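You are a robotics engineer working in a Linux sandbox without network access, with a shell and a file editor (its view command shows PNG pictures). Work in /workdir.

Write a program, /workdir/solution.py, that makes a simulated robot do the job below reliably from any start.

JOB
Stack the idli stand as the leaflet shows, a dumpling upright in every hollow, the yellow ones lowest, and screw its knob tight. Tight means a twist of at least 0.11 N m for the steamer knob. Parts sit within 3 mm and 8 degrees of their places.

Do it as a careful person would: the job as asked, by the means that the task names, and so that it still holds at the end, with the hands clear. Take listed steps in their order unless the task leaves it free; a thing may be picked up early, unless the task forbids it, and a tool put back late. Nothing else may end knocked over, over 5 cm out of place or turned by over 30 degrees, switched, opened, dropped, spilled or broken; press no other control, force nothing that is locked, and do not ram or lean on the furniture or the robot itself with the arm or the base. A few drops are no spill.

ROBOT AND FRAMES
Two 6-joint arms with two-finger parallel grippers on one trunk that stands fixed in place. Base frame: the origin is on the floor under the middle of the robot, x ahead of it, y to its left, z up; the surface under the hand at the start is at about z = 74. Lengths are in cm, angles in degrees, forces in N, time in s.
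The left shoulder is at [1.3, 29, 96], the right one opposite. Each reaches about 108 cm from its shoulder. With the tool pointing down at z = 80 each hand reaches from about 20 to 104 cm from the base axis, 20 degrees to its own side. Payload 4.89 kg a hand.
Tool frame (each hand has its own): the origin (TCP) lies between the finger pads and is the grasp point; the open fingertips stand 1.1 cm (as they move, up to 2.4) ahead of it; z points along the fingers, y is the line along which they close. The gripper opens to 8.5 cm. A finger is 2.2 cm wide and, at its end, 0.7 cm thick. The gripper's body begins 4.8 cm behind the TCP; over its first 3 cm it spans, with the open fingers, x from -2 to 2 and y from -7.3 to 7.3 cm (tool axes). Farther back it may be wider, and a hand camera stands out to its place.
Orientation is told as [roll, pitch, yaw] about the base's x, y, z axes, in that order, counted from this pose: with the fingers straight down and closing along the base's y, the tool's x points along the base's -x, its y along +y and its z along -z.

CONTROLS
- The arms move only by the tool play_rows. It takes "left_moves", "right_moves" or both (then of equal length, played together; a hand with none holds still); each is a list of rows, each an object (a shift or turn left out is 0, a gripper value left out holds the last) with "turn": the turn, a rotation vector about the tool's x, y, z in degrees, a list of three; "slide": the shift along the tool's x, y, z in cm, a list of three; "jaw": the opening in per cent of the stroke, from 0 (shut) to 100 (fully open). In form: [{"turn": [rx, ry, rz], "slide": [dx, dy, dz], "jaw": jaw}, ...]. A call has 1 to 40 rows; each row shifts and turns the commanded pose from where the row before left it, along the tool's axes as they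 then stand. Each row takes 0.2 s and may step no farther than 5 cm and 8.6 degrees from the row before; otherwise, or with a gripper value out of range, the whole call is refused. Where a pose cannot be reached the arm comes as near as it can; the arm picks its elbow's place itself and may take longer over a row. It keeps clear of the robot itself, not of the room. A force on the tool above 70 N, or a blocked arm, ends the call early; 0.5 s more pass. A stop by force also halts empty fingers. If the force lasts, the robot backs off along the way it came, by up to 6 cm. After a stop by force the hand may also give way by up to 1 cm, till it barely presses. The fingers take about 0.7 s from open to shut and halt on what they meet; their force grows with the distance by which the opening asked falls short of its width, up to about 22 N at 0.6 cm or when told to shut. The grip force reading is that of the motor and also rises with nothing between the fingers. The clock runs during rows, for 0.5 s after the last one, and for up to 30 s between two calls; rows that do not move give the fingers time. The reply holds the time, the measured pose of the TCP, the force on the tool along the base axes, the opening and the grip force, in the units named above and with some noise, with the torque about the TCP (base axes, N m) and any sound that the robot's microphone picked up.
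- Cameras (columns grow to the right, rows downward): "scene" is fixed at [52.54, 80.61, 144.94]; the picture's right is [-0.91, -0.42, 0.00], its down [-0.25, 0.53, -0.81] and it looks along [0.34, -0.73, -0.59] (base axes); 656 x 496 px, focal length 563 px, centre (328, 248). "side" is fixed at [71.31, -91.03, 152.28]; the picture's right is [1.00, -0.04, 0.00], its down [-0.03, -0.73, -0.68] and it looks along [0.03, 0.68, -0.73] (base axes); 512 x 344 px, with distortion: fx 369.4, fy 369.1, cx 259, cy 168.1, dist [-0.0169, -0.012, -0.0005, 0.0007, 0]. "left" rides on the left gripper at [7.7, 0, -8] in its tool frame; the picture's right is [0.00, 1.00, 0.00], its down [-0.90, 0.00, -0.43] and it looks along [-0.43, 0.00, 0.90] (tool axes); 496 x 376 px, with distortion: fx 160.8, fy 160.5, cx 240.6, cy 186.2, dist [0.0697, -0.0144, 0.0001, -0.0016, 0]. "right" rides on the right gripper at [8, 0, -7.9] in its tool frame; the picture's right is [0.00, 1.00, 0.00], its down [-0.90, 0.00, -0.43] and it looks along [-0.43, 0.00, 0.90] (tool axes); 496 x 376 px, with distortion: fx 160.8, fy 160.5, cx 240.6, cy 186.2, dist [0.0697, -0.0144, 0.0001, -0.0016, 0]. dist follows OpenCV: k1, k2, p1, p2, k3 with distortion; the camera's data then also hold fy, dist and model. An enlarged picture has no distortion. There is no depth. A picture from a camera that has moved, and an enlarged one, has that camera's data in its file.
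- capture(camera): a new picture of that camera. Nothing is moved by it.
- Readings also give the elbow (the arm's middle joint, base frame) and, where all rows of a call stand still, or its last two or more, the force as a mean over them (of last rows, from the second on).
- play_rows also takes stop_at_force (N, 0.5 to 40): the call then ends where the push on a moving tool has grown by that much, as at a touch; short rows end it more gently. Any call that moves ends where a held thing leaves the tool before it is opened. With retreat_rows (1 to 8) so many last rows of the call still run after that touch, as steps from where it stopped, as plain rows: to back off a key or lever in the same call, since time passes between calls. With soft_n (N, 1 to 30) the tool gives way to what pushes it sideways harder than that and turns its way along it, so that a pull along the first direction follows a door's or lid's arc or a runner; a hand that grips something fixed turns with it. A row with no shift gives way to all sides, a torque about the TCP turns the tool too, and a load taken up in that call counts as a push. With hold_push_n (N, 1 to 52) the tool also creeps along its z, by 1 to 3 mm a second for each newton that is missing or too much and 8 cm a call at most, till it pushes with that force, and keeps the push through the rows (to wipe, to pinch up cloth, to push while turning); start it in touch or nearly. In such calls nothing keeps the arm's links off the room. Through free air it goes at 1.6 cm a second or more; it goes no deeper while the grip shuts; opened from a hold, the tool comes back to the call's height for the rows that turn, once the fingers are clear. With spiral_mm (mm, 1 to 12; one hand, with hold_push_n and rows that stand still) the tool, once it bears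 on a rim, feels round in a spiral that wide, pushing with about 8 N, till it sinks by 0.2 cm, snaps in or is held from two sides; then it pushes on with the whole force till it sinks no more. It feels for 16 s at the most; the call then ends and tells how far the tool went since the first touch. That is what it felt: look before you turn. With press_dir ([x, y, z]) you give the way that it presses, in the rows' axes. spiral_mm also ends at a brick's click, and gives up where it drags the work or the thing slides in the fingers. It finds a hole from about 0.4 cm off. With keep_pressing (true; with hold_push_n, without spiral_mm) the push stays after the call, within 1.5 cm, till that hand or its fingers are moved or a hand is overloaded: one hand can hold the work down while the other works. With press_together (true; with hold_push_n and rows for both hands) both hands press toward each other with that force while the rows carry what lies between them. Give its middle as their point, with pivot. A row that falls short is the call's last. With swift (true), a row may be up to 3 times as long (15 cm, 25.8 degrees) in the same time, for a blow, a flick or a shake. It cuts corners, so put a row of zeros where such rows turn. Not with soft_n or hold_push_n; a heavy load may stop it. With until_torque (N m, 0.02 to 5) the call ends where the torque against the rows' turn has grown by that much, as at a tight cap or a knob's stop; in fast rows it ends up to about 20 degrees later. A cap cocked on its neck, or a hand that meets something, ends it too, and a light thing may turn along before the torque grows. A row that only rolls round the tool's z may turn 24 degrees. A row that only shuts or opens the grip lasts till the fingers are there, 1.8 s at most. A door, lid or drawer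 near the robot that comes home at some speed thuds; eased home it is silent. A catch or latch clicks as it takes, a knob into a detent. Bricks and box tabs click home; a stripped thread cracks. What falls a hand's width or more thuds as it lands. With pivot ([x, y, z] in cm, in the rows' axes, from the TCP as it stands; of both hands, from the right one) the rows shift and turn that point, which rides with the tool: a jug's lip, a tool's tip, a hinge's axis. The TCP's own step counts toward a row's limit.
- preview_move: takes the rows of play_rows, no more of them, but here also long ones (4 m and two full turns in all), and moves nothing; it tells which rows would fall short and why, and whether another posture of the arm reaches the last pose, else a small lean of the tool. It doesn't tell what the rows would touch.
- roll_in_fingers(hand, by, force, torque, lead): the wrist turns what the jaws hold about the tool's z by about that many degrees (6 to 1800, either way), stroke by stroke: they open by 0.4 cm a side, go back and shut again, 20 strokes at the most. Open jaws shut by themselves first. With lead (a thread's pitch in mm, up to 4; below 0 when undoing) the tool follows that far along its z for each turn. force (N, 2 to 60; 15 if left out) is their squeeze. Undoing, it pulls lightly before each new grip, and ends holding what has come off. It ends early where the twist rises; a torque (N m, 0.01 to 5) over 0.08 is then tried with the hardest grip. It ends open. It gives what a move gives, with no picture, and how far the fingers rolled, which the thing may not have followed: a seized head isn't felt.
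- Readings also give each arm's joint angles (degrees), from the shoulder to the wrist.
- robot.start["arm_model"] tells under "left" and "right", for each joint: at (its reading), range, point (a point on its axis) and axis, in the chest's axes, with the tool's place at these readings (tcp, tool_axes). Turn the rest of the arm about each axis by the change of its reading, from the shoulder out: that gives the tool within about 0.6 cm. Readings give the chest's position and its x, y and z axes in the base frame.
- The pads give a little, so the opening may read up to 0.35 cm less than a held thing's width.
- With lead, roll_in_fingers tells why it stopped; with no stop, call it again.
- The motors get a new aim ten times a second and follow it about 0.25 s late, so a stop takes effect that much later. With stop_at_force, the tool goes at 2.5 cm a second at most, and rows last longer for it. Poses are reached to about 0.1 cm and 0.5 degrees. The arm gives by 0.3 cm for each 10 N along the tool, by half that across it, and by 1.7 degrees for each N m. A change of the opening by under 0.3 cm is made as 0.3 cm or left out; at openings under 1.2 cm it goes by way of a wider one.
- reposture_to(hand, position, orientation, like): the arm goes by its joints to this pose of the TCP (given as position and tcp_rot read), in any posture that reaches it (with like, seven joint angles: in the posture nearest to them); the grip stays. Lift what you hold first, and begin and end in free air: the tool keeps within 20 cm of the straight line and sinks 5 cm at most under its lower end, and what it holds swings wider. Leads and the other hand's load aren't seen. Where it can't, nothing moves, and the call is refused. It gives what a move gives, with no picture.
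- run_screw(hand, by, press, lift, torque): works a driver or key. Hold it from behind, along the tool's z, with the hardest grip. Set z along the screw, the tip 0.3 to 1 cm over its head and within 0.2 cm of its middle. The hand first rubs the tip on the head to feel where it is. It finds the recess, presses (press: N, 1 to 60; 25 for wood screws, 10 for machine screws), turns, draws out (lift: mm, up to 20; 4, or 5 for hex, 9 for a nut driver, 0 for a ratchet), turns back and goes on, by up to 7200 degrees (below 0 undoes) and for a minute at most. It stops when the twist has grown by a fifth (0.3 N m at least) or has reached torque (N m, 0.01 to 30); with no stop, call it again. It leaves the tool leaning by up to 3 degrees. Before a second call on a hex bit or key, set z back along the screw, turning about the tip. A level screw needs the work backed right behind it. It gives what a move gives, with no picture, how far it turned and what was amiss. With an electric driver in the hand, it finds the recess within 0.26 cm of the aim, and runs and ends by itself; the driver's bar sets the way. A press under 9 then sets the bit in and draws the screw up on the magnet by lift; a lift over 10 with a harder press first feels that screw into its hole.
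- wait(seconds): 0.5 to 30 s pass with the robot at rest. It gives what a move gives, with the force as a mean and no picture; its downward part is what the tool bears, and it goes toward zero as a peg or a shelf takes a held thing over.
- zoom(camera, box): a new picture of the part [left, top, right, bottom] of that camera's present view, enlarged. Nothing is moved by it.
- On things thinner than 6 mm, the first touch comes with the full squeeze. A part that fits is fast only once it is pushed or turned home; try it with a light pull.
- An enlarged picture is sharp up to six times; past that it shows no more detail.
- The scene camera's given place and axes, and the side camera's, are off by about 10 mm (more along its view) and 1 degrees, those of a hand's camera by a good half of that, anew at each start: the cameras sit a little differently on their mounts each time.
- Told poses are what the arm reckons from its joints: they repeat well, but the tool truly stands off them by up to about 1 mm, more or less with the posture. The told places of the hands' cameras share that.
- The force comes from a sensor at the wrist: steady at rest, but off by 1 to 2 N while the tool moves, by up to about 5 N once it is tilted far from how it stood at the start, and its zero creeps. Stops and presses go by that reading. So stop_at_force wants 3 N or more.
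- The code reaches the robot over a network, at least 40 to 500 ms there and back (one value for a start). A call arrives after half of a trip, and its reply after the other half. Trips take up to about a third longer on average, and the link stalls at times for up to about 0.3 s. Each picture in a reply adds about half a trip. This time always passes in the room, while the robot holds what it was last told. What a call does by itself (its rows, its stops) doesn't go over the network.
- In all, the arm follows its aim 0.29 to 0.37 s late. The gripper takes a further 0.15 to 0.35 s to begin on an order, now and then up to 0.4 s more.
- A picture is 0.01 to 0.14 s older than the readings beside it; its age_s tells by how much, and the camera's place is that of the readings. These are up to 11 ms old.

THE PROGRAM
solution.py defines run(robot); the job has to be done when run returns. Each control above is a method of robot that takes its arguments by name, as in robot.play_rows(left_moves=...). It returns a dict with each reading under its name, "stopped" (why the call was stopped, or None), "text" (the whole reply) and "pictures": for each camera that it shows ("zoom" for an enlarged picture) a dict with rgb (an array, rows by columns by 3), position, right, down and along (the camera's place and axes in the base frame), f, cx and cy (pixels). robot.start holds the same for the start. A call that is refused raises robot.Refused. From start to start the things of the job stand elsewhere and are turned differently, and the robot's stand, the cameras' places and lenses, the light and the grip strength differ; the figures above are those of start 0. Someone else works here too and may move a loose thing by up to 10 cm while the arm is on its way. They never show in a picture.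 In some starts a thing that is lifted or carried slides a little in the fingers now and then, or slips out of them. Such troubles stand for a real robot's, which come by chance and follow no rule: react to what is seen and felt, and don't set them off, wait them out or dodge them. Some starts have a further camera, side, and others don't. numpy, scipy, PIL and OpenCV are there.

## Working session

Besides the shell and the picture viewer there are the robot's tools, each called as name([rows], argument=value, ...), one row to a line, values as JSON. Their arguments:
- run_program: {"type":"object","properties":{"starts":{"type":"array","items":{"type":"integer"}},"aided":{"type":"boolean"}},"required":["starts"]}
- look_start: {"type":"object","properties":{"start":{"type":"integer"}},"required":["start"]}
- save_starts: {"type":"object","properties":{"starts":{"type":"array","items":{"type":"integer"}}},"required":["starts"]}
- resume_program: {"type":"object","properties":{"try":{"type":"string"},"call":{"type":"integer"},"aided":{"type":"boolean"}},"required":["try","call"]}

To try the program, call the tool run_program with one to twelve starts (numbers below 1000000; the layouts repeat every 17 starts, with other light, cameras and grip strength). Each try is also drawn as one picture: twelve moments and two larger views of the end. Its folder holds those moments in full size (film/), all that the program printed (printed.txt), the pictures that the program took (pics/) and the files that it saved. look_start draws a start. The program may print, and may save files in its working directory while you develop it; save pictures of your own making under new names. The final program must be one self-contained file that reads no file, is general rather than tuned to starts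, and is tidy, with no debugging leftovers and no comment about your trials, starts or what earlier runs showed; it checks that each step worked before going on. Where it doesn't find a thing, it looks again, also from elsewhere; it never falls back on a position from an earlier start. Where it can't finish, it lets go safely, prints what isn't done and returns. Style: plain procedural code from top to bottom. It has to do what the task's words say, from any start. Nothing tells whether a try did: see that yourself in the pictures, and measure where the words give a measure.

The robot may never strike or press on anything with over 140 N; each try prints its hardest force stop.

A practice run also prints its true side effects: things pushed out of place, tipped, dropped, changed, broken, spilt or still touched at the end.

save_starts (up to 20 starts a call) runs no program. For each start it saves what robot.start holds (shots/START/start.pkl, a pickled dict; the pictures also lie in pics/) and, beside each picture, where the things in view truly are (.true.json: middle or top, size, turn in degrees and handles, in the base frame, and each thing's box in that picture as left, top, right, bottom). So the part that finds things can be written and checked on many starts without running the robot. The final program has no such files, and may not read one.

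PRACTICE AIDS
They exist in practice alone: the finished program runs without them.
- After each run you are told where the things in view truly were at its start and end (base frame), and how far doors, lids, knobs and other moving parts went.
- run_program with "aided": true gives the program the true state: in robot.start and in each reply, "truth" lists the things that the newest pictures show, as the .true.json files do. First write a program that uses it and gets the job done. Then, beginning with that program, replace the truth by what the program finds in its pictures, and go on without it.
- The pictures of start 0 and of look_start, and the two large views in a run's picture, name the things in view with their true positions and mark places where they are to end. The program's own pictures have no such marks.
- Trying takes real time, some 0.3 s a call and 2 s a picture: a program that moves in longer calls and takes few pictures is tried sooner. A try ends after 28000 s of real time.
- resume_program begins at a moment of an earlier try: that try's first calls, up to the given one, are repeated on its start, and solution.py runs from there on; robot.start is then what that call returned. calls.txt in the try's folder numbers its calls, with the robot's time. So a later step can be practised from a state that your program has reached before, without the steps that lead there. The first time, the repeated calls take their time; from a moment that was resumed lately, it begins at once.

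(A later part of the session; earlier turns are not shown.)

```bash
cd /workdir; cat src/40_plates.py src/50_survey.py
```

```text
# ---------------------------------------------------------------- plates, and the cameras' true mounts

def disc(radius):
    return cv2.getStructuringElement(cv2.MORPH_ELLIPSE, (2 * int(radius) + 1,) * 2)


def flatten(view, pose, radius, cell):
    """The picture as it lies on a pose's x-y plane, where it is valid, and the cells' places in that plane."""
    ticks = np.arange(-radius, radius + cell / 2, cell)
    grid = np.stack(np.meshgrid(ticks, ticks, [0.0]), -1)[:, :, 0]
    pixels = project(view, apply(pose, grid))
    return sample(view["rgb"], pixels), usable(view, pixels), grid


def usable(view, pixels):
    inside = ((pixels > 1) & (pixels < np.array(view["free"].shape[::-1]) - 2)).all(-1)
    return inside & (sample(view["free"], pixels) > 0)


def dark_spots(view, pose, radius):
    """Small dark spots on a bright plane, as places in that plane."""
    rgb, valid, grid = flatten(view, pose, radius, 0.05)
    light = cv2.GaussianBlur(rgb[..., 1], (0, 0), 1.0)
    around = cv2.morphologyEx(light, cv2.MORPH_CLOSE, disc(7))
    depth = (around - light) / (around + 10)
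    count, labels, stats, _ = cv2.connectedComponentsWithStats(((depth > 0.25) & valid).astype(np.uint8))
    sizes = stats[:, 2:4]
    good = [i for i in range(1, count) if 3 <= sizes[i].min() and sizes[i].max() <= min(12, 1.7 * sizes[i].min())]
    middles = np.array(ndimage.center_of_mass(depth - 0.2, labels, good)).reshape(-1, 2)
    return grid[0, 0] + 0.05 * np.column_stack([middles[:, ::-1], np.zeros(len(middles))])


def match_holes(view, guess, reach, turns=range(0, 90, 2)):
    """Pairs a plate's steam holes with dark spots: the plate's pose in the guessed plane, the holes, their pixels."""
    spots = dark_spots(view, guess, PLATE_RADIUS + reach)
    best, pose = 0.0, np.eye(4)
    for turn in turns:
        shifts = (spots[:, None] - apply(frame(turn=turn * UP), STEAM_HOLES)).reshape(-1, 3)
        shifts = shifts[np.linalg.norm(shifts, axis=1) < reach]
        votes = np.exp(-((shifts[:, None] - shifts) ** 2).sum(-1) / 0.3 ** 2).sum(1)
        if len(votes) and votes.max() > best:
            best, pose = votes.max(), frame(shifts[votes.argmax()], turn * UP)
    if best < 3:
        return None
    away = np.linalg.norm(apply(pose, STEAM_HOLES)[:, None] - spots, axis=2)
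    found = away.min(1) < 0.5
    if found.sum() < 7:
        return None
    return guess @ pose, STEAM_HOLES[found], project(view, apply(guess, spots[away.argmin(1)][found]))


def misses(view, points, pixels):
    """By how many cm points miss the lines of sight through their pixels."""
    depth = apply(np.linalg.inv(view["camera"]), points)[:, 2:]
    return ((project(view, points) - pixels) * depth / view["f"]).ravel()


def plate_pose(view, guess, reach, level=True, turns=range(0, 90, 2)):
    """The pose of a plate's deck from its steam holes, or None."""
    for _ in range(2):
        match = match_holes(view, guess, reach, turns)
        if match is None:
            return None
        pose, holes, pixels = match
        stiff = np.array([0, 0, 0.01, 1, 1, 0]) if level else np.full(6, 0.001)
        fit = least_squares(lambda q: np.append(misses(view, apply(pose @ frame(q[:3], q[3:]), holes), pixels), stiff * q),
                            np.zeros(6), loss="cauchy", f_scale=0.04)
        guess, reach, turns = pose @ frame(fit.x[:3], fit.x[3:]), 0.5, [0]
    return guess if (np.abs(fit.fun[:-6]).reshape(-1, 2).max(1) < 0.08).sum() >= 7 else None


def pair_views(views, error, place):
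    """Each picture of one plate with the holes that it shows, and that plate's rough pose."""
    pairs, plate = [], None
    for view in views:
        match = match_holes(dict(view, camera=view["told"] @ error), frame(place), 3.0)
        if match is not None:
            plate = match[0] if plate is None else plate
            quarter = 90 * round(bearing((np.linalg.inv(plate) @ match[0])[:3, 0]) / 90)
            pairs.append((view, apply(frame(turn=quarter * UP), match[1]), match[2]))
    return pairs, plate


def fit_mount(views, place):
    """The error of a camera's mount, and the pose of a plate, from several pictures of that plate. Or None."""
    error = max((frame(along * UP) for along in (0.0, -1.5, 1.5)),
                key=lambda tried: sum(len(holes) for _, holes, _ in pair_views(views, tried, place)[0]))
    for _ in range(2):
        pairs, plate = pair_views(views, error, place)
        if len(pairs) < 4:
            return None

        def errors(q):
            return np.concatenate([0.01 * q[:6]] + [
                misses(dict(view, camera=view["told"] @ frame(q[:3], q[3:6])),
                       apply(plate @ frame(q[6:9], q[9] * UP), holes), pixels) for view, holes, pixels in pairs])

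        fit = least_squares(errors, np.zeros(10), loss="soft_l1", f_scale=0.04)
        error, plate = frame(fit.x[:3], fit.x[3:6]), plate @ frame(fit.x[6:9], fit.x[9] * UP)
        place = plate[:3, 3]
    return (error, plate) if np.percentile(np.abs(fit.fun), 90) < 0.12 else None


def white_of(colours):
    """The colour cast of the pale ones among some pixels."""
    colours = np.reshape(colours, (-1, 3)).astype(float)
    low, high = colours.min(1), colours.max(1)
    pale = colours[(low > 80) & (high < 245) & (high < 1.4 * low)]
    return np.median(pale / pale[:, 1:2], axis=0) if len(pale) > 100 else np.ones(3)


def calibrate(hand, place):
    """Finds how a hand's camera truly sits, and its colour cast, from pictures of a plate all round. True if it did."""
    way = bearing(place - S["shoulder"][hand]) + (9 if hand == "left" else -9)
    views = []
    for turn, pitch in ((140, 45), (70, 10), (0, -15), (0, 10), (-70, 10), (-140, 45)):
        along = (tool_pose(place, 0, pitch + 8, way + turn) @ mount_of(hand))[:3, 2]
        eye = place - along * max(34, (TRAVEL_HEIGHT + 11) / -along[2])
        views.append(go_and_see(hand, place, eye, PLATE_RADIUS + 1.5, pitches=[pitch], yaws=[way + turn]))
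    views = [view for view in views if view is not None]
    found = fit_mount(views, place)
    if found is None:
        return False
    S["mount_error"][hand], plate = found
    S["white"][hand] *= white_of([flatten(corrected(view), plate, 5.5, 0.25)[0] for view in views])
    S.setdefault("decks", []).append(plate[2, 3])
    return True


def deck_edges():
    """Points on the edges of a plate's hollows and steam holes, and the ways across those edges."""
    circles = [(HOLLOW_OFFSET * heading(a), HOLLOW_RADIUS, 6) for a in range(45, 360, 90)] + [(h, 0.18, 60) for h in STEAM_HOLES]
    ways = [(middle, radius, heading(a)) for middle, radius, step in circles for a in range(0, 360, step)]
    return np.array([middle + radius * way for middle, radius, way in ways]), np.array([way for _, _, way in ways])


def edge_strength(view, slopes, pose, points, ways):
    """How clearly a picture has an edge across each way at points of a pose, from -1 to 1; and the pixels."""
    pixels = project(view, apply(pose, points))
    along = unit(project(view, apply(pose, points + 0.02 * np.cross(UP, ways))) - pixels)
    slope = sample(slopes, pixels.reshape(len(pixels), -1, 2)).reshape(pixels.shape)
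    across, beside = along[..., 0] * slope[..., 1] - along[..., 1] * slope[..., 0], (along * slope).sum(-1)
    valid = usable(view, pixels.reshape(len(pixels), -1, 2)).reshape(pixels.shape[:-1])
    return valid * (across ** 2 - beside ** 2) / (across ** 2 + beside ** 2 + 0.12 ** 2), pixels, along


def track_plate(view, guesses, stiff=0.0, fewest=150):
    """The pose of a plate's deck from the edges on it, starting at the best of some guesses, and a score up to 1.

    Stiff keeps the guess's tilt. The score is lower if fewer points of the edges than the fewest are in sight.
    """
    points, ways = deck_edges()
    light = np.sqrt(view["rgb"][..., 1] + 5)
    coarse, fine = (np.dstack(np.gradient(cv2.GaussianBlur(light, (0, 0), blur))[::-1]) for blur in (2.0, 0.9))
    scores = [edge_strength(view, 2 * coarse, guess, points[:240], ways[:240])[0].mean() for guess in guesses]
    results = []
    for index in np.argsort(scores)[::-1][:3]:
        pose = guesses[index]
        for reach, count in ((0.45, 240), (0.25, 240), (0.12, None), (0.06, None)):
            offsets = np.linspace(-reach, reach, 25)[:, None]
            strength, pixels, along = edge_strength(view, fine, pose, points[:count, None] + offsets * ways[:count, None], ways[:count, None])
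            best = (np.arange(len(pixels)), (strength - 0.1 * (offsets.T / reach) ** 2).argmax(1))
            good = strength[best] > 0.25
            if good.sum() < 30:
                break
            pixels, along, chosen = pixels[best][good], along[best][good], points[:count][good]

            def errors(q):
                missed = misses(view, apply(pose @ frame(q[:3], q[3:]), chosen), pixels).reshape(-1, 2)
                return np.concatenate([missed[:, 0] * along[:, 1] - missed[:, 1] * along[:, 0], 0.01 * q, stiff * q[3:5]])

            q = least_squares(errors, np.zeros(6), loss="cauchy", f_scale=reach / 4, max_nfev=15).x
            pose = pose @ frame(q[:3], q[3:])
        strength = edge_strength(view, fine, pose, points[:240], ways[:240])[0]
        results.append((pose, float(strength.sum() / max(fewest, np.count_nonzero(strength)))))
    return max(results, key=lambda result: result[1])


# ---------------------------------------------------------------- finding the things

def hues(rgb):
    """Masks of the table's red, the board's green, the yellow dough and all that has no colour."""
    smooth = cv2.GaussianBlur(rgb, (0, 0), 0.8) + 2
    red, warm = np.log(smooth[..., 0] / smooth[..., 1]), np.log(smooth[..., 1] / smooth[..., 2])
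    return {"red": (red > 0.2) & (warm < 0.55 * red), "green": red < -0.14,
            "yellow": (warm > 0.5) & (red > -0.05) & (red < 0.42), "grey": (red > -0.12) & (red < 0.15) & (warm < 0.26)}


def chart(views, height):
    """The table at a height, put together from the views that look most steeply down: colours, seen cells, places."""
    grid = np.stack(np.meshgrid(np.arange(40, 130, CELL), np.arange(-90, 75, CELL), [S["table"] + height]), -1)[:, :, 0]
    rgb, nearest = np.zeros(grid.shape, np.float32), np.full(grid.shape[:2], np.inf)
    for view in views:
        pixels = project(view, grid)
        away = np.linalg.norm(grid - view["camera"][:3, 3], axis=-1)
        better = usable(view, pixels) & (away < nearest)
        rgb[better], nearest[better] = sample(view["rgb"], pixels)[better], away[better]
    return rgb, np.isfinite(nearest), grid


def charted(mask, points):
    """What a chart's mask holds at places."""
    cells = (np.asarray(points)[..., 1::-1] - [-90, 40]) / CELL
    return ndimage.map_coordinates(mask.astype(np.uint8), np.moveaxis(cells, -1, 0), order=0) > 0


def hull_of(mask):
    """The convex hull of a mask's broad parts."""
    broad = cv2.morphologyEx(mask.astype(np.uint8), cv2.MORPH_OPEN, disc(2.5 / CELL))
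    hull = np.zeros_like(broad)
    if broad.any():
        cv2.fillConvexPoly(hull, cv2.convexHull(cv2.findNonZero(broad)), 1)
    return hull > 0


def filled(mask, largest):
    """A mask with its holes filled, up to so many cells in size."""
    labels, _ = ndimage.label(~mask)
    return mask | (np.bincount(labels.ravel()) <= largest)[labels]


def discs_in(mask, cell, smallest):
    """The largest discs that fit into a mask without much overlap, as (row, column, radius)."""
    room = cv2.distanceTransform(np.pad(mask, 1).astype(np.uint8), cv2.DIST_L2, 0)[1:-1, 1:-1] * cell
    peaks = np.argwhere((room >= smallest) & (room == cv2.dilate(room, disc(0.6 * smallest / cell))))
    discs = []
    for row, column in sorted(peaks, key=lambda peak: -room[tuple(peak)]):
        if all(np.hypot(row - r, column - c) * cell > radius + 0.3 * room[row, column] for r, c, radius in discs):
            discs.append((row, column, room[row, column]))
    return discs


def find_furniture(views):
    """Notes how far the table reaches and where the leaflet stands."""
    rgb, seen, grid = chart(views, 0.0)
    hue = hues(rgb)
    S["top"] = hull_of(hue["red"] & seen)
    rest = filled(hue["grey"] & seen, 12 / CELL ** 2) & S["top"]
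    for thing in large_things(views):
        rest &= np.linalg.norm(grid[..., :2] - thing["at"][:2], axis=-1) > outline_of(thing)[0][2] + 1.2
    labels, count = ndimage.label(cv2.morphologyEx(rest.astype(np.uint8), cv2.MORPH_OPEN, disc(2.5 / CELL)))
    if count:
        card = grid[labels == 1 + np.bincount(labels.ravel())[1:].argmax()]
        edge = card[card[:, 0] < card[:, 0].min() + 5]
        S["leaflet"] = (edge[:, 0].min(), edge[:, 1].min(), edge[:, 1].max())


def large_things(views):
    """The plates and the foot that views show whole."""
    rgb, seen, grid = chart(views, 1.2)
    steel = filled(hues(rgb)["grey"] & seen, 12 / CELL ** 2)
    things = []
    for row, column, radius in discs_in(steel, CELL, 5.5):
        place = grid[row, column]
        ring = place + (radius + 1.3) * np.array([heading(a) for a in range(0, 360, 5)])
        bare = charted(hues(rgb)["red"] | hues(rgb)["green"], ring).mean()
        if bare > 0.45 and charted(seen, ring).mean() > 0.9 and charted(S["top"], ring).mean() > 0.7 and radius < 10.5:
            things.append({"kind": "plate" if radius > 7.8 else "foot", "at": place})
    return things


def small_things(view):
    """The dumplings, spacers and knob that a view shows whole."""
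    middle = onto_plane(view, np.array(view["free"].shape[::-1]) / 2, at_height((0, 0), 1.7))
    rgb, valid, grid = flatten(view, frame(middle), 34, 0.1)
    grid, hue, eye = grid + middle, hues(rgb), view["camera"][:3, 3]
    behind = eye + (grid - eye) * (eye[2] - S["table"]) / (eye[2] - middle[2])
    light = cv2.GaussianBlur(rgb[..., 1], (0, 0), 0.8)
    if not (hue["red"] & valid).any():
        return []
    light /= np.median(rgb[hue["red"] & valid][:, 0])
    grey = filled(hue["grey"] & valid, 120) & charted(S["top"], behind)
    things = []
    for colour, mask in (("yellow", filled(hue["yellow"] & valid, 120)), ("grey", grey)):
        for row, column, radius in discs_in(mask, 0.1, 0.55 if colour == "grey" else 1.1):
            if radius > 2.3 or not 30 < min(row, column) <= max(row, column) < len(grid) - 31:
                continue
            near = np.s_[row - 30:row + 31, column - 30:column + 31]
            out = np.linalg.norm(grid[near] - grid[row, column], axis=-1)
            ring = (out > radius + 0.5) & (out < radius + 1.0)
            if not valid[near][out < radius + 1.0].all() or mask[near][ring].mean() > 0.35:
                continue
            shade = np.median(light[near][out < 0.9 * radius])
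            bore = light[near][out < 0.45].min() / np.median(light[near][(out > 0.5) & (out < 0.85)])
            kind = ("round" if colour == "yellow" else "spacer" if radius < 1.4 and bore < 0.5
                    else "knob" if shade < 1.05 and 0.9 < radius < 1.6 else "pointed" if radius > 1.3 else "stray")
            if not behind_stand(eye, grid[row, column], 0.5):
                things.append({"kind": kind, "at": grid[row, column]})
    return things


def behind_stand(eye, point, margin):
    """Whether the stand, as it is stacked by now, comes within a margin of the line of sight to a point."""
    if "foot" not in S:
        return False
    line = np.linspace(point, eye, 80)
    out, height = np.hypot(*(line - S["foot"]["at"])[:, :2].T) - margin, line[:, 2] - S["table"]
    plates = S["tiers"][-1]["deck"] + RIM_HEIGHT if S["tiers"] else 0.0
    return bool((((out < SPACER_RADIUS) & (height < ROD_HEIGHT + 2)) | ((out < PLATE_RADIUS) & (height < plates))).any())


def note_board(views):
    rgb, seen, grid = chart(views, BOARD_HEIGHT)
    S["green"] = np.where(seen, hues(rgb)["green"] & S["top"], S.get("green", False))
    cells = grid[hull_of(cv2.morphologyEx(S["green"].astype(np.uint8), cv2.MORPH_CLOSE, disc(2 / CELL)))]
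    if len(cells):
        middle, size, turn = cv2.minAreaRect(cells[:, :2].astype(np.float32))
        S["board"] = (frame(at_height(middle, BOARD_HEIGHT), turn * UP), np.array(size) / 2 + 0.9)


def note_things(found, gone):
    """Takes found things into the list. Listed things that were not found again are dropped where gone says so."""
    kept = []
    for thing in found:
        twins = [old for old in S["things"] if old["kind"] == thing["kind"] and span(old["at"], thing["at"]) < 2.6]
        if not twins:
            S["things"].append(thing)
        twin = min(twins, key=lambda old: span(old["at"], thing["at"]), default=thing)
        if not any(twin is other for other in kept):
            twin["at"] = thing["at"]
            kept.append(twin)
    S["things"] = [old for old in S["things"]
                   if old["kind"] == "foot" or any(old is other for other in kept) or not gone(old)]


def loose_plates(views):
    return [thing for thing in large_things(views)
            if thing["kind"] == "plate" and not (S["tiers"] and span(thing["at"], S["foot"]["at"]) < 8)]


def find_foot(views):
    """The place of the disc on the table whose edge is most like the foot's, or None."""
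    fits = [rings(view, frame(at_height(thing["at"], 0.2)), [FOOT_RADIUS], 2.0, 0.1)
            for thing in large_things(views) if thing["kind"] == "foot" for view in views]
    place, score = max(fits, key=lambda fit: fit[1], default=(None, 0.0))
    trace(None, "foot", place, score)
    return place if score > 0.6 else None


def survey_views(shift=(0, 0)):
    """Pictures of the whole table, from above everything that stands on it."""
    views = []
    for hand, spots in (("left", ((70, 14), (70, 40), (98, 40), (98, 14))),
                        ("right", ((70, -12), (70, -36), (70, -60), (98, -60), (98, -36), (98, -12)))):
        for x, y in np.add(spots, shift):
            eye = at_height((x - (20 if x < 84 else 8), y), LEAFLET_HEIGHT + 14)
            views.append(go_and_see(hand, at_height((x, y), 2), eye, 19, pitches=(0, 20, 40)))
    return [view for view in views if view is not None]


def take_stock(views):
    """Lists the things anew from pictures of the whole table."""
    find_furniture(views)
    note_board(views)
    foot = None if S["tiers"] else find_foot(views)
    if foot is not None:
        S["foot"]["at"] = foot
    found = [(span(view["camera"][:3, 3], thing["at"]), thing) for view in views for thing in small_things(view)]
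    note_things(loose_plates(views) + [thing for _, thing in sorted(found, key=lambda pair: pair[0])], lambda old: True)


def scan(hand, place, radius=16):
    """Looks at the table round a place from above, and brings the list of things up to date there. True if it could."""
    place = at_height(place, 1.7)
    lean = heading(bearing(place - S["foot"]["at"])) * (10 if S["tiers"] and span(place, S["foot"]["at"]) < 16 else 0)
    view = go_and_see(hand, place, at_height(place + lean - [4, 0, 0], 2.2 * radius + 2), radius, pitches=(20, 0, 40))
    if view is None:
        return False
    note_board([view])
    note_things(loose_plates([view]) + small_things(view),
                lambda old: span(old["at"], place) < (radius - 12 if old["kind"] == "plate" else radius - 4))
    return True


def get_bearings():
    """Surveys the table, calibrates both hand cameras on a plate and lists the things."""
    done = set()
    for shift in ((0, 0), (-5, 8), (4, -8)):
        views = survey_views(shift)
        for hand in set(HANDS) - done:
            S["white"][hand] = white_of(np.vstack([view["raw"] for view in views if view["hand"] == hand]))
        views = [corrected(view) for view in views]
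        find_furniture(views)
        plates = sorted(loose_plates(views), key=lambda plate: np.linalg.norm(plate["at"][:2]))
        for hand in HANDS:
            if hand not in done and plates and calibrate(hand, at_height(plates[0]["at"], DECK_HEIGHT)):
                done.add(hand)
        views = [corrected(view) for view in views]
        foot = find_foot(views)
        if len(done) == 2 and foot is not None:
            S["table"] = np.mean(S["decks"]) - DECK_HEIGHT
            S["foot"] = {"kind": "foot", "at": foot}
            S["things"] = [S["foot"]]
            take_stock(views)
            return
    raise Failed("the foot or the plates were not found")
```

```bash
cd /workdir; cat src/60_shapes.py; sed -n 1,200p src/70_handling.py
```

```text
# ---------------------------------------------------------------- measuring the small things

def facing(view, point):
    """A pose at a point whose x-y plane faces the camera."""
    along = unit(point - view["camera"][:3, 3])
    right = unit(np.cross(view["camera"][:3, 1], along))
    pose = frame(point)
    pose[:3, :3] = np.column_stack([right, np.cross(along, right), along])
    return pose


def spokes(view, pose, length):
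    """Points on spokes round a pose's middle, their pixels, and how sharply the colour changes along them."""
    points = apply(pose, np.array([heading(a) for a in range(0, 360, 5)])[:, None] * np.arange(0, length, 0.01)[:, None])
    pixels = project(view, points)
    colour = ndimage.gaussian_filter1d(sample(view["rgb"], pixels), 3.0, axis=1)
    return points, pixels, np.gradient(colour, axis=1) / np.sqrt(colour + 10)


def outline(view, point, kind):
    """Lines of sight that graze a dumpling or the knob near a point."""
    pose, hue = facing(view, point), hues(view["rgb"])
    own, other = (hue["yellow"], hue["grey"]) if kind == "round" else (hue["grey"], hue["yellow"])
    own = filled(own, 400).astype(np.float32)
    for _ in range(2):
        points, pixels, change = spokes(view, pose, 3.4)
        inside, valid = sample(own, pixels) > 0.5, usable(view, pixels)
        clear = valid & ~inside & (sample(other.astype(np.float32), pixels) < 0.5)
        sharp = np.linalg.norm(change - 0.75 * change.mean(-1, keepdims=True), axis=-1)
        edges = [points[i, end - 18 + sharp[i, end - 18:end + 8].argmax()] for i, end in enumerate(inside.argmin(1))
                 if 25 < end < 310 and clear[i, end + 10:end + 30].all() and valid[i, end - 25:end].all()]
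        if len(edges) < 12:
            return np.zeros((0, 3))
        if len(edges) > 45:
            pose[:3, 3] = np.mean(edges, axis=0)
    return unit(np.array(edges) - view["camera"][:3, 3])


def depth_in(kind, across, up):
    """How far points lie outside a turned shape; they are given by their distance from its axis and their height."""
    nearest = np.inf
    for profile in PROFILES[kind]:
        corners = np.array(profile)
        normals = unit(np.diff(corners, axis=0)[:, ::-1] * [1, -1])
        beyond = across[..., None] * normals[:, 0] + up[..., None] * normals[:, 1] - (corners[1:] * normals).sum(1)
        nearest = np.minimum(nearest, beyond.max(-1))
    return nearest


def grazing(kind, middle, axis, eyes, ways):
    """By how much lines of sight miss grazing a shape."""
    closest = eyes - middle - ((eyes - middle) * ways).sum(1, keepdims=True) * ways
    points = closest[:, None] + np.linspace(-1.9, 1.9, 20)[:, None] * ways[:, None]
    up = points @ axis
    return depth_in(kind, np.sqrt(np.maximum((points ** 2).sum(-1) - up ** 2, 0)), up + WAIST[kind]).min(1)


def meeting(eyes, ways):
    """The point nearest to some lines."""
    across = np.eye(3) - ways[:, :, None] * ways[:, None]
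    return np.linalg.lstsq(across.sum(0), np.einsum("nij,nj->i", across, eyes), rcond=None)[0]


def tilted_axes(step):
    """Ways that an axis may point, so many degrees apart, but for those near the vertical."""
    return [frame(turn=tilt * heading(way))[:3, 2] for tilt in range(16, 168, step)
            for way in np.arange(0, 360, step / np.sin(np.radians(tilt)))]


def fit_shape(kind, views, guess, tries):
    """Fits a shape to its outlines, from upright and from so many likely axes: misfit, axis, its middle in each view."""
    ways = [outline(view, guess, kind) for view in views]
    if min(len(way) for way in ways) < 20:
        return []
    owner = np.concatenate([np.full(len(way), i) for i, way in enumerate(ways)])
    eyes, ways = np.array([view["camera"][:3, 3] for view in views])[owner], np.vstack(ways)
    planes = np.array([facing(view, guess) for view in views])
    outward = unit(np.einsum("nij,ni->nj", planes[owner, :3, :2], ways))
    slopes = (np.eye(len(views))[owner, :, None] * outward[:, None]).reshape(len(ways), -1)

    def middles(q):
        return planes[:, :3, 3] + np.einsum("nij,nj->ni", planes[:, :3, :2], q[3:].reshape(-1, 2))

    def errors(q):
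        return np.append(grazing(kind, middles(q)[owner], unit(q[:3]), eyes, ways), np.linalg.norm(q[:3]) - 1)

    def rough_fit(axis):
        missed, weights = errors(np.append(axis, np.zeros(2 * len(views))))[:-1], np.ones(len(ways))
        for _ in range(4):
            shifts = np.linalg.lstsq(slopes * weights[:, None], missed * weights, rcond=None)[0]
            weights = 1 / np.hypot(1, (missed - slopes @ shifts) / 0.04)
        return -np.log(weights).sum(), np.append(axis, shifts)

    starts = [rough_fit(UP)[1]]
    for _, q in sorted(map(rough_fit, tilted_axes(10) if tries else []), key=lambda pair: pair[0]):
        if len(starts) <= tries and all(q[:3] @ other[:3] < 0.95 for other in starts):
            starts.append(q)
    fits = []
    for q in starts:
        fit = least_squares(errors, q, loss="cauchy", f_scale=0.03, max_nfev=15, xtol=1e-4)
        fits.append((np.sqrt(2 * fit.cost / len(ways)), unit(fit.x[:3]), middles(fit.x)))
    return fits


def edge_field(view, pose, radius, cell):
    """The edges on a pose's x-y plane, and the cells' places. An edge is a complex number with twice its direction."""
    rgb, valid, grid = flatten(view, pose, radius, cell)
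    light = cv2.GaussianBlur(np.sqrt(rgb + 5), (0, 0), 1.2)
    slope = (cv2.Sobel(light, cv2.CV_32F, 1, 0) + 1j * cv2.Sobel(light, cv2.CV_32F, 0, 1)) / 8
    return (slope ** 2).mean(-1) / ((np.abs(slope) ** 2).mean(-1) + 0.05 ** 2) * cv2.erode(valid.astype(np.uint8), disc(2)), grid


def match_edges(view, pose, pattern, reach, cell):
    """Finds a square pattern of edges on a pose's x-y plane within reach of its middle: its place, and a score up to 1."""
    edges, grid = edge_field(view, pose, (len(pattern) // 2 + 1 + np.ceil(reach / cell)) * cell, cell)
    score = sum(cv2.filter2D(part(edges).astype(np.float32), -1, part(pattern / np.abs(pattern).sum()).astype(np.float32))
                for part in (np.real, np.imag))
    score[np.linalg.norm(grid, axis=-1) > reach] = -1
    top = np.maximum(score - score.max() + 0.07 * abs(score.max()) + 1e-6, 0)
    top *= np.linalg.norm(grid - grid.reshape(-1, 3)[score.argmax()], axis=-1) < 4 * cell
    return apply(pose, (grid * top[..., None]).sum((0, 1)) / top.sum()), float(score.max())


def pleats(view, tip, reach):
    """Finds where the pleats of a pointed dumpling meet, within reach of a guess: that place, and a score."""
    ticks = np.arange(-1.08, 1.1, 0.04)
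    places = ticks + 1j * ticks[:, None]
    band = (np.abs(places) > 0.3) * (np.abs(places) < 1.1) / np.maximum(np.abs(places), 0.3)
    return match_edges(view, facing(view, tip), -band * np.exp(2j * np.angle(places)), reach, 0.04)


def rings(view, pose, radii, reach, cell):
    """Finds concentric circles on a pose's x-y plane within reach of its middle: their middle, and a score."""
    ticks = np.arange(-int(max(radii) / cell + 3), int(max(radii) / cell + 3) + 1)
    places = ticks + 1j * ticks[:, None]
    band = sum(np.exp(-(np.abs(places) - radius / cell) ** 2 / 2) / radius for radius in radii)
    return match_edges(view, pose, band * np.exp(2j * np.angle(places)), reach, cell)


def silhouette(view, shape, middle, axis, reach, cell=0.04):
    """Finds the outline of a thing whose axis is known, within reach of a guess: its middle, and a score."""
    plane, half = facing(view, middle), int(3.8 / cell)
    first = unit(np.cross(axis, [0.3, 0.9, 0.1]))
    around = np.array([heading(a)[:2] for a in range(0, 360, 10)]) @ [first, np.cross(axis, first)]
    shade = np.zeros((2 * half + 1,) * 2, np.uint8)
    for profile in PROFILES[shape]:
        points = middle + np.vstack([radius * around + (up - WAIST[shape]) * axis for radius, up in profile])
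        flat = apply(np.linalg.inv(plane), onto_plane(view, project(view, points), middle, plane[:3, 2]))[:, :2]
        cv2.fillConvexPoly(shade, cv2.convexHull((16 * (flat / cell + half)).astype(np.int32)), 255, cv2.LINE_AA, 4)
    down, right = np.gradient(cv2.GaussianBlur(cv2.erode(shade, np.ones((2, 2))) / 2 + cv2.erode(shade, np.ones((2, 2)), anchor=(0, 0)) / 2, (0, 0), 1.0))
    slope = right + 1j * down
    return match_edges(view, plane, np.abs(slope) * np.exp(2j * np.angle(slope)), reach, cell)


# ---------------------------------------------------------------- picking up and putting down

def hands_for(place):
    return sorted(HANDS, key=lambda hand: span(S["shoulder"][hand], place) + (8 if hand == "left" else 0))


def room_for(hand, pose, opening, skip):
    """The clearance at a pose and on the way down to it; below zero if it is out of reach or the stand hides the thing."""
    if not (reachable(hand, pose) and reachable(hand, shifted(pose, 6 * UP))):
        return -9.0
    if isinstance(skip, dict) and "shape" in skip and behind_stand((pose @ mount_of(hand))[:3, 3] + 3.5 * UP, skip["at"], 0.8):
        return -9.0
    room = clearance(hand, pose, opening, skip)
    if room > 0:
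        way = glide(hand, drawn_in(hand, raised(pose)), shifted(pose, 6 * UP)) + [shifted(pose, 3 * UP)]
        room = min([room] + [clearance(hand, step, opening, skip) for step in way])
    return room


def best_pose(hand, poses, opening, skip, enough=1.0, least=0.25):
    """Of some poses, one with room round it that stretches the arm and turns the wrist little. Or None."""
    def effort(pose):
        stretch, twist, _, _ = posture(hand, pose)
        return abs(twist - posture(hand, S["aim"][hand])[1]) + 12 * max(0, stretch - 74) + 2 * max(0, abs(twist) - 145)

    best, most = None, least
    for pose in sorted((pose for pose in poses if reachable(hand, pose)), key=effort):
        room = room_for(hand, pose, opening, skip)
        if room >= enough:
            return pose
        if room > most + 0.1 * (best is not None):
            best, most = pose, room
    return best


def all_round(place, pitch, point, first=0.0):
    return [tool_pose(place, 0, pitch, first + turn, point) for turn in range(0, 360, 10)]


def drop_from_list(thing):
    S["things"] = [other for other in S["things"] if other is not thing]


def listed(*kinds):
    return [thing for thing in S["things"] if thing["kind"] in kinds]


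def kind_of(shape):
    return "spacer" if shape in SPACER_HEIGHT else shape


def find(shape):
    """A loose thing that may have a shape, just seen from above, and the hand that saw it.

    Those nearest the stand come first. Spacers and the knob are easily taken for each other when they lie on their sides.
    """
    kinds = ("spacer", "knob", "stray") if shape in RESTING else (shape,)
    for shift in ((0, 0), (-6, 9), (5, -9), None):
        for _ in range(6):
            things = [thing for thing in listed(*kinds) if thing.get("shape", shape) == shape]
            if not things:
                break
            thing = min(things, key=lambda thing: span(thing["at"], S["foot"]["at"]) + 200 * thing.get("misses", 0)
                        + 300 * (thing["kind"] != kind_of(shape)))
            hand = hands_for(thing["at"])[0]
            scan(hand, thing["at"], 22 if shape == "plate" else 16)
            if any(thing is other for other in S["things"]):
                thing["misses"] = thing.get("misses", 0) + 1
                return thing, hand
        if shift is not None:
            take_stock(survey_views(shift))
            for way in range(0, 360, 45) if S["tiers"] and shape != "plate" and not listed(*kinds) else ():
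                place = S["foot"]["at"] + (PLATE_RADIUS + 2) * heading(way)
                scan(hands_for(place)[0], place, 12)
    raise Failed("no %s was found" % NAMES[shape])


def free_spots(hand, margin):
    """Bare places on the table, those first that are near a hand and handy for both."""
    spots = np.array([at_height((x, y), 0.5) for x in range(50, 110, 2) for y in range(-70, 60, 2)])
    inner = np.all([charted(S["top"], spots + (margin + 2) * heading(a)) for a in range(0, 360, 45)], axis=0)
    room = np.minimum(gaps(spots), board_gap(spots) + 1.0)
    stand, own, other, way = (np.linalg.norm((spots - place)[:, :2], axis=1) for place in (
        S.get("home", S["foot"]["at"]), S["shoulder"][hand], S["shoulder"][other_hand(hand)], S["aim"][hand][:3, 3]))
    room = np.minimum(room, stand - PLATE_RADIUS - 1)
    cost = np.abs(own - 70) + 2 * np.maximum(other - 77, 0) + 0.3 * way - 3 * np.minimum(room, margin + 4)
    return [at_height(spots[i], 0) for i in np.argsort(cost) if inner[i] and room[i] > margin]


def lift(hand, height, step=2.5):
    move(hand, [shifted(S["aim"][hand], height * UP)], step)


def touch_free(hand, pose, force=6.0):
    """A short, slow move on which nothing should be touched."""
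    if follow(hand, [pose], 1.0, stop_at_force=force):
        raise Failed("the %s hand met something: %s" % (hand, S["reply"]["stopped"]))
    follow(hand, [pose])
    if np.linalg.norm(pose_of(hand)[:3, 3] - pose[:3, 3]) > 0.6:
        raise Failed("the %s hand does not get to its place" % hand)


def tilt_of(axis):
    return np.degrees(np.arccos(np.clip(axis[2], -1, 1)))


def depth_below(shape, axis):
    """How far a thing's lowest point lies below its middle."""
    across, up = np.vstack(PROFILES[shape]).T
    return (across * np.hypot(axis[0], axis[1]) - (up - WAIST[shape]) * axis[2]).max()


def side_views(hand, thing, count, rise):
    """Pictures of a thing from different sides, where little else is in the way or behind it."""
    middle, home = thing["at"], bearing(S["shoulder"][hand] - thing["at"])

    def murk(choice):
        steeper, way = choice
        line = middle + np.linspace(-7, 25, 33)[:, None] * (heading(way) + (rise + steeper) * UP)
        line[:, 2] = np.maximum(line[:, 2], S["table"] + 0.5)
        near = np.maximum(2.5 - gaps(line, thing), 0)
        return near[:7].max() + 2 * near[7:].max() + 2 * (not charted(S["top"], line[:1])[0]) + abs(wrap(way - home)) / 300 + 6 * steeper

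    views, taken, spoilt = [], [], []
    for steeper, way in sorted(itertools.product((0, 0.3, 0.7), range(0, 360, 15)), key=murk):
        new = all(50 < abs(wrap(way - other)) < 140 for other in taken) and all(abs(wrap(way - other)) > 20 for other in spoilt)
        if len(views) < count and len(spoilt) < 4 and new:
            eye = middle + 29 * unit(heading(way) + (rise + steeper) * UP)
            pose = viewpoint(hand, middle, eye, 3, pitches=(-40, -30, -15, 0, 15), yaws=way + np.arange(160, 201, 20))
            if pose is not None and span((pose @ mount_of(hand))[:3, 3], eye) < 4:
                travel(hand, pose, opening=STROKE)
                view = look(hand, middle, 3.4)
                if thing["kind"] in DUMPLINGS and len(outline(view, middle, thing["kind"])) < 30:
                    trace(view, "spoilt", way, steeper)
                    spoilt.append(way)
                else:
                    views.append(view)
                    taken.append(way)
    if not views:
        raise Failed("a thing cannot be seen from the side")
    return views


def top_view(hand, thing):
    out = heading(bearing(thing["at"] - S["foot"]["at"])) * (6 if span(thing["at"], S["foot"]["at"]) < 15 else 0)
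    view = go_and_see(hand, thing["at"], at_height(thing["at"] + out, 26), 3.4)
    if view is None:
        raise Failed("a thing cannot be seen from above")
    return view


def spacer_top(view, top, reach):
    """The middle of a standing spacer's top near a guess, and a score up to 1."""
    return rings(view, frame(top), [BORE_RADIUS, SPACER_RADIUS - 0.02], reach, 0.02)


def resting_poses():
    """The shapes of the spacers and the knob, each with the ways its axis may point as it rests on a level surface."""
    return [(shape, np.cos(np.radians(tilt)) * UP + np.sin(np.radians(tilt)) * heading(way))
            for shape in RESTING for tilt in RESTING[shape]
            for way in (range(0, 360 if shape == "knob" else 180, 10) if tilt % 180 else [0])]


def best_rest(views, guess):
    """Which resting pose, on the table or the board, fits a view from above and others best: score, shape, axis, middle."""
    above, bases, choices = views[0], S["table"] + np.array([0, BOARD_HEIGHT]), []
    for shape, axis in resting_poses():
        centre = guess + (WAIST[shape] - np.vstack(PROFILES[shape])[:, 1].max() / 2) * axis * [1, 1, 0]
        start = onto_plane(above, project(above, centre), (bases[0] + depth_below(shape, axis)) * UP)
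        choices.append((*silhouette(above, shape, start, axis, 1.7, 0.06)[::-1], shape, axis))
    choices.sort(key=lambda choice: -choice[0] - 0.3 * (abs(choice[3][2]) > 0.99))
    fits = []
    for (_, middle, shape, axis), base in itertools.product(choices[:8], bases):
        height = (base + depth_below(shape, axis)) * UP
        middle, score = silhouette(above, shape, onto_plane(above, project(above, middle), height), axis, 0.3)
        middle = onto_plane(above, project(above, middle), height)
        fits.append((np.mean([score] + [silhouette(view, shape, middle, axis, 0.3)[1] for view in views[1:]]), shape, axis, middle))
    trace(above, "rests", guess, sorted([(round(float(f[0]), 2), f[1], round(tilt_of(f[2])), round(f[3][2] - 74, 1)) for f in fits])[::-1][:3])
    for view in views[1:]: save_quiet(view, "rests", guess)
    return max(fits, key=lambda fit: fit[0])


def dumpling_pose(views, kind, guess):
    """The axis and the middle of a dumpling, from its outlines in a view from above and others."""
    eyes = np.array([view["camera"][:3, 3] for view in views])
    for view in views: save_quiet(view, "exam " + kind, guess)
    middle = guess
    for tries in (0, 0, 5):
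        fits = [fit for fit in fit_shape(kind, views, middle, tries) if tilt_of(fit[1]) < 168]
        if not fits:
            raise Failed("a dumpling is not where it was seen")
        misfit, axis, middles = min(fits, key=lambda fit: fit[0] - 0.002 * (tilt_of(fit[1]) < UPRIGHT))
        middle = meeting(eyes, unit(middles - eyes))
    trace(None, "fit", kind, "%.3f" % misfit, tilt_of(axis), middle, middle[2] - S["table"] - depth_below(kind, axis), sorted({(round(f[0], 3), round(tilt_of(f[1]))) for f in fits if f[1] @ axis < 0.9})[:1])
    if misfit > 0.06:
        raise Failed("a dumpling is not where it was seen")
    axis = UP if tilt_of(axis) < UPRIGHT else axis
    base = BOARD_HEIGHT if middle[2] - S["table"] - depth_below(kind, axis) > BOARD_HEIGHT / 2 else 0.0
```

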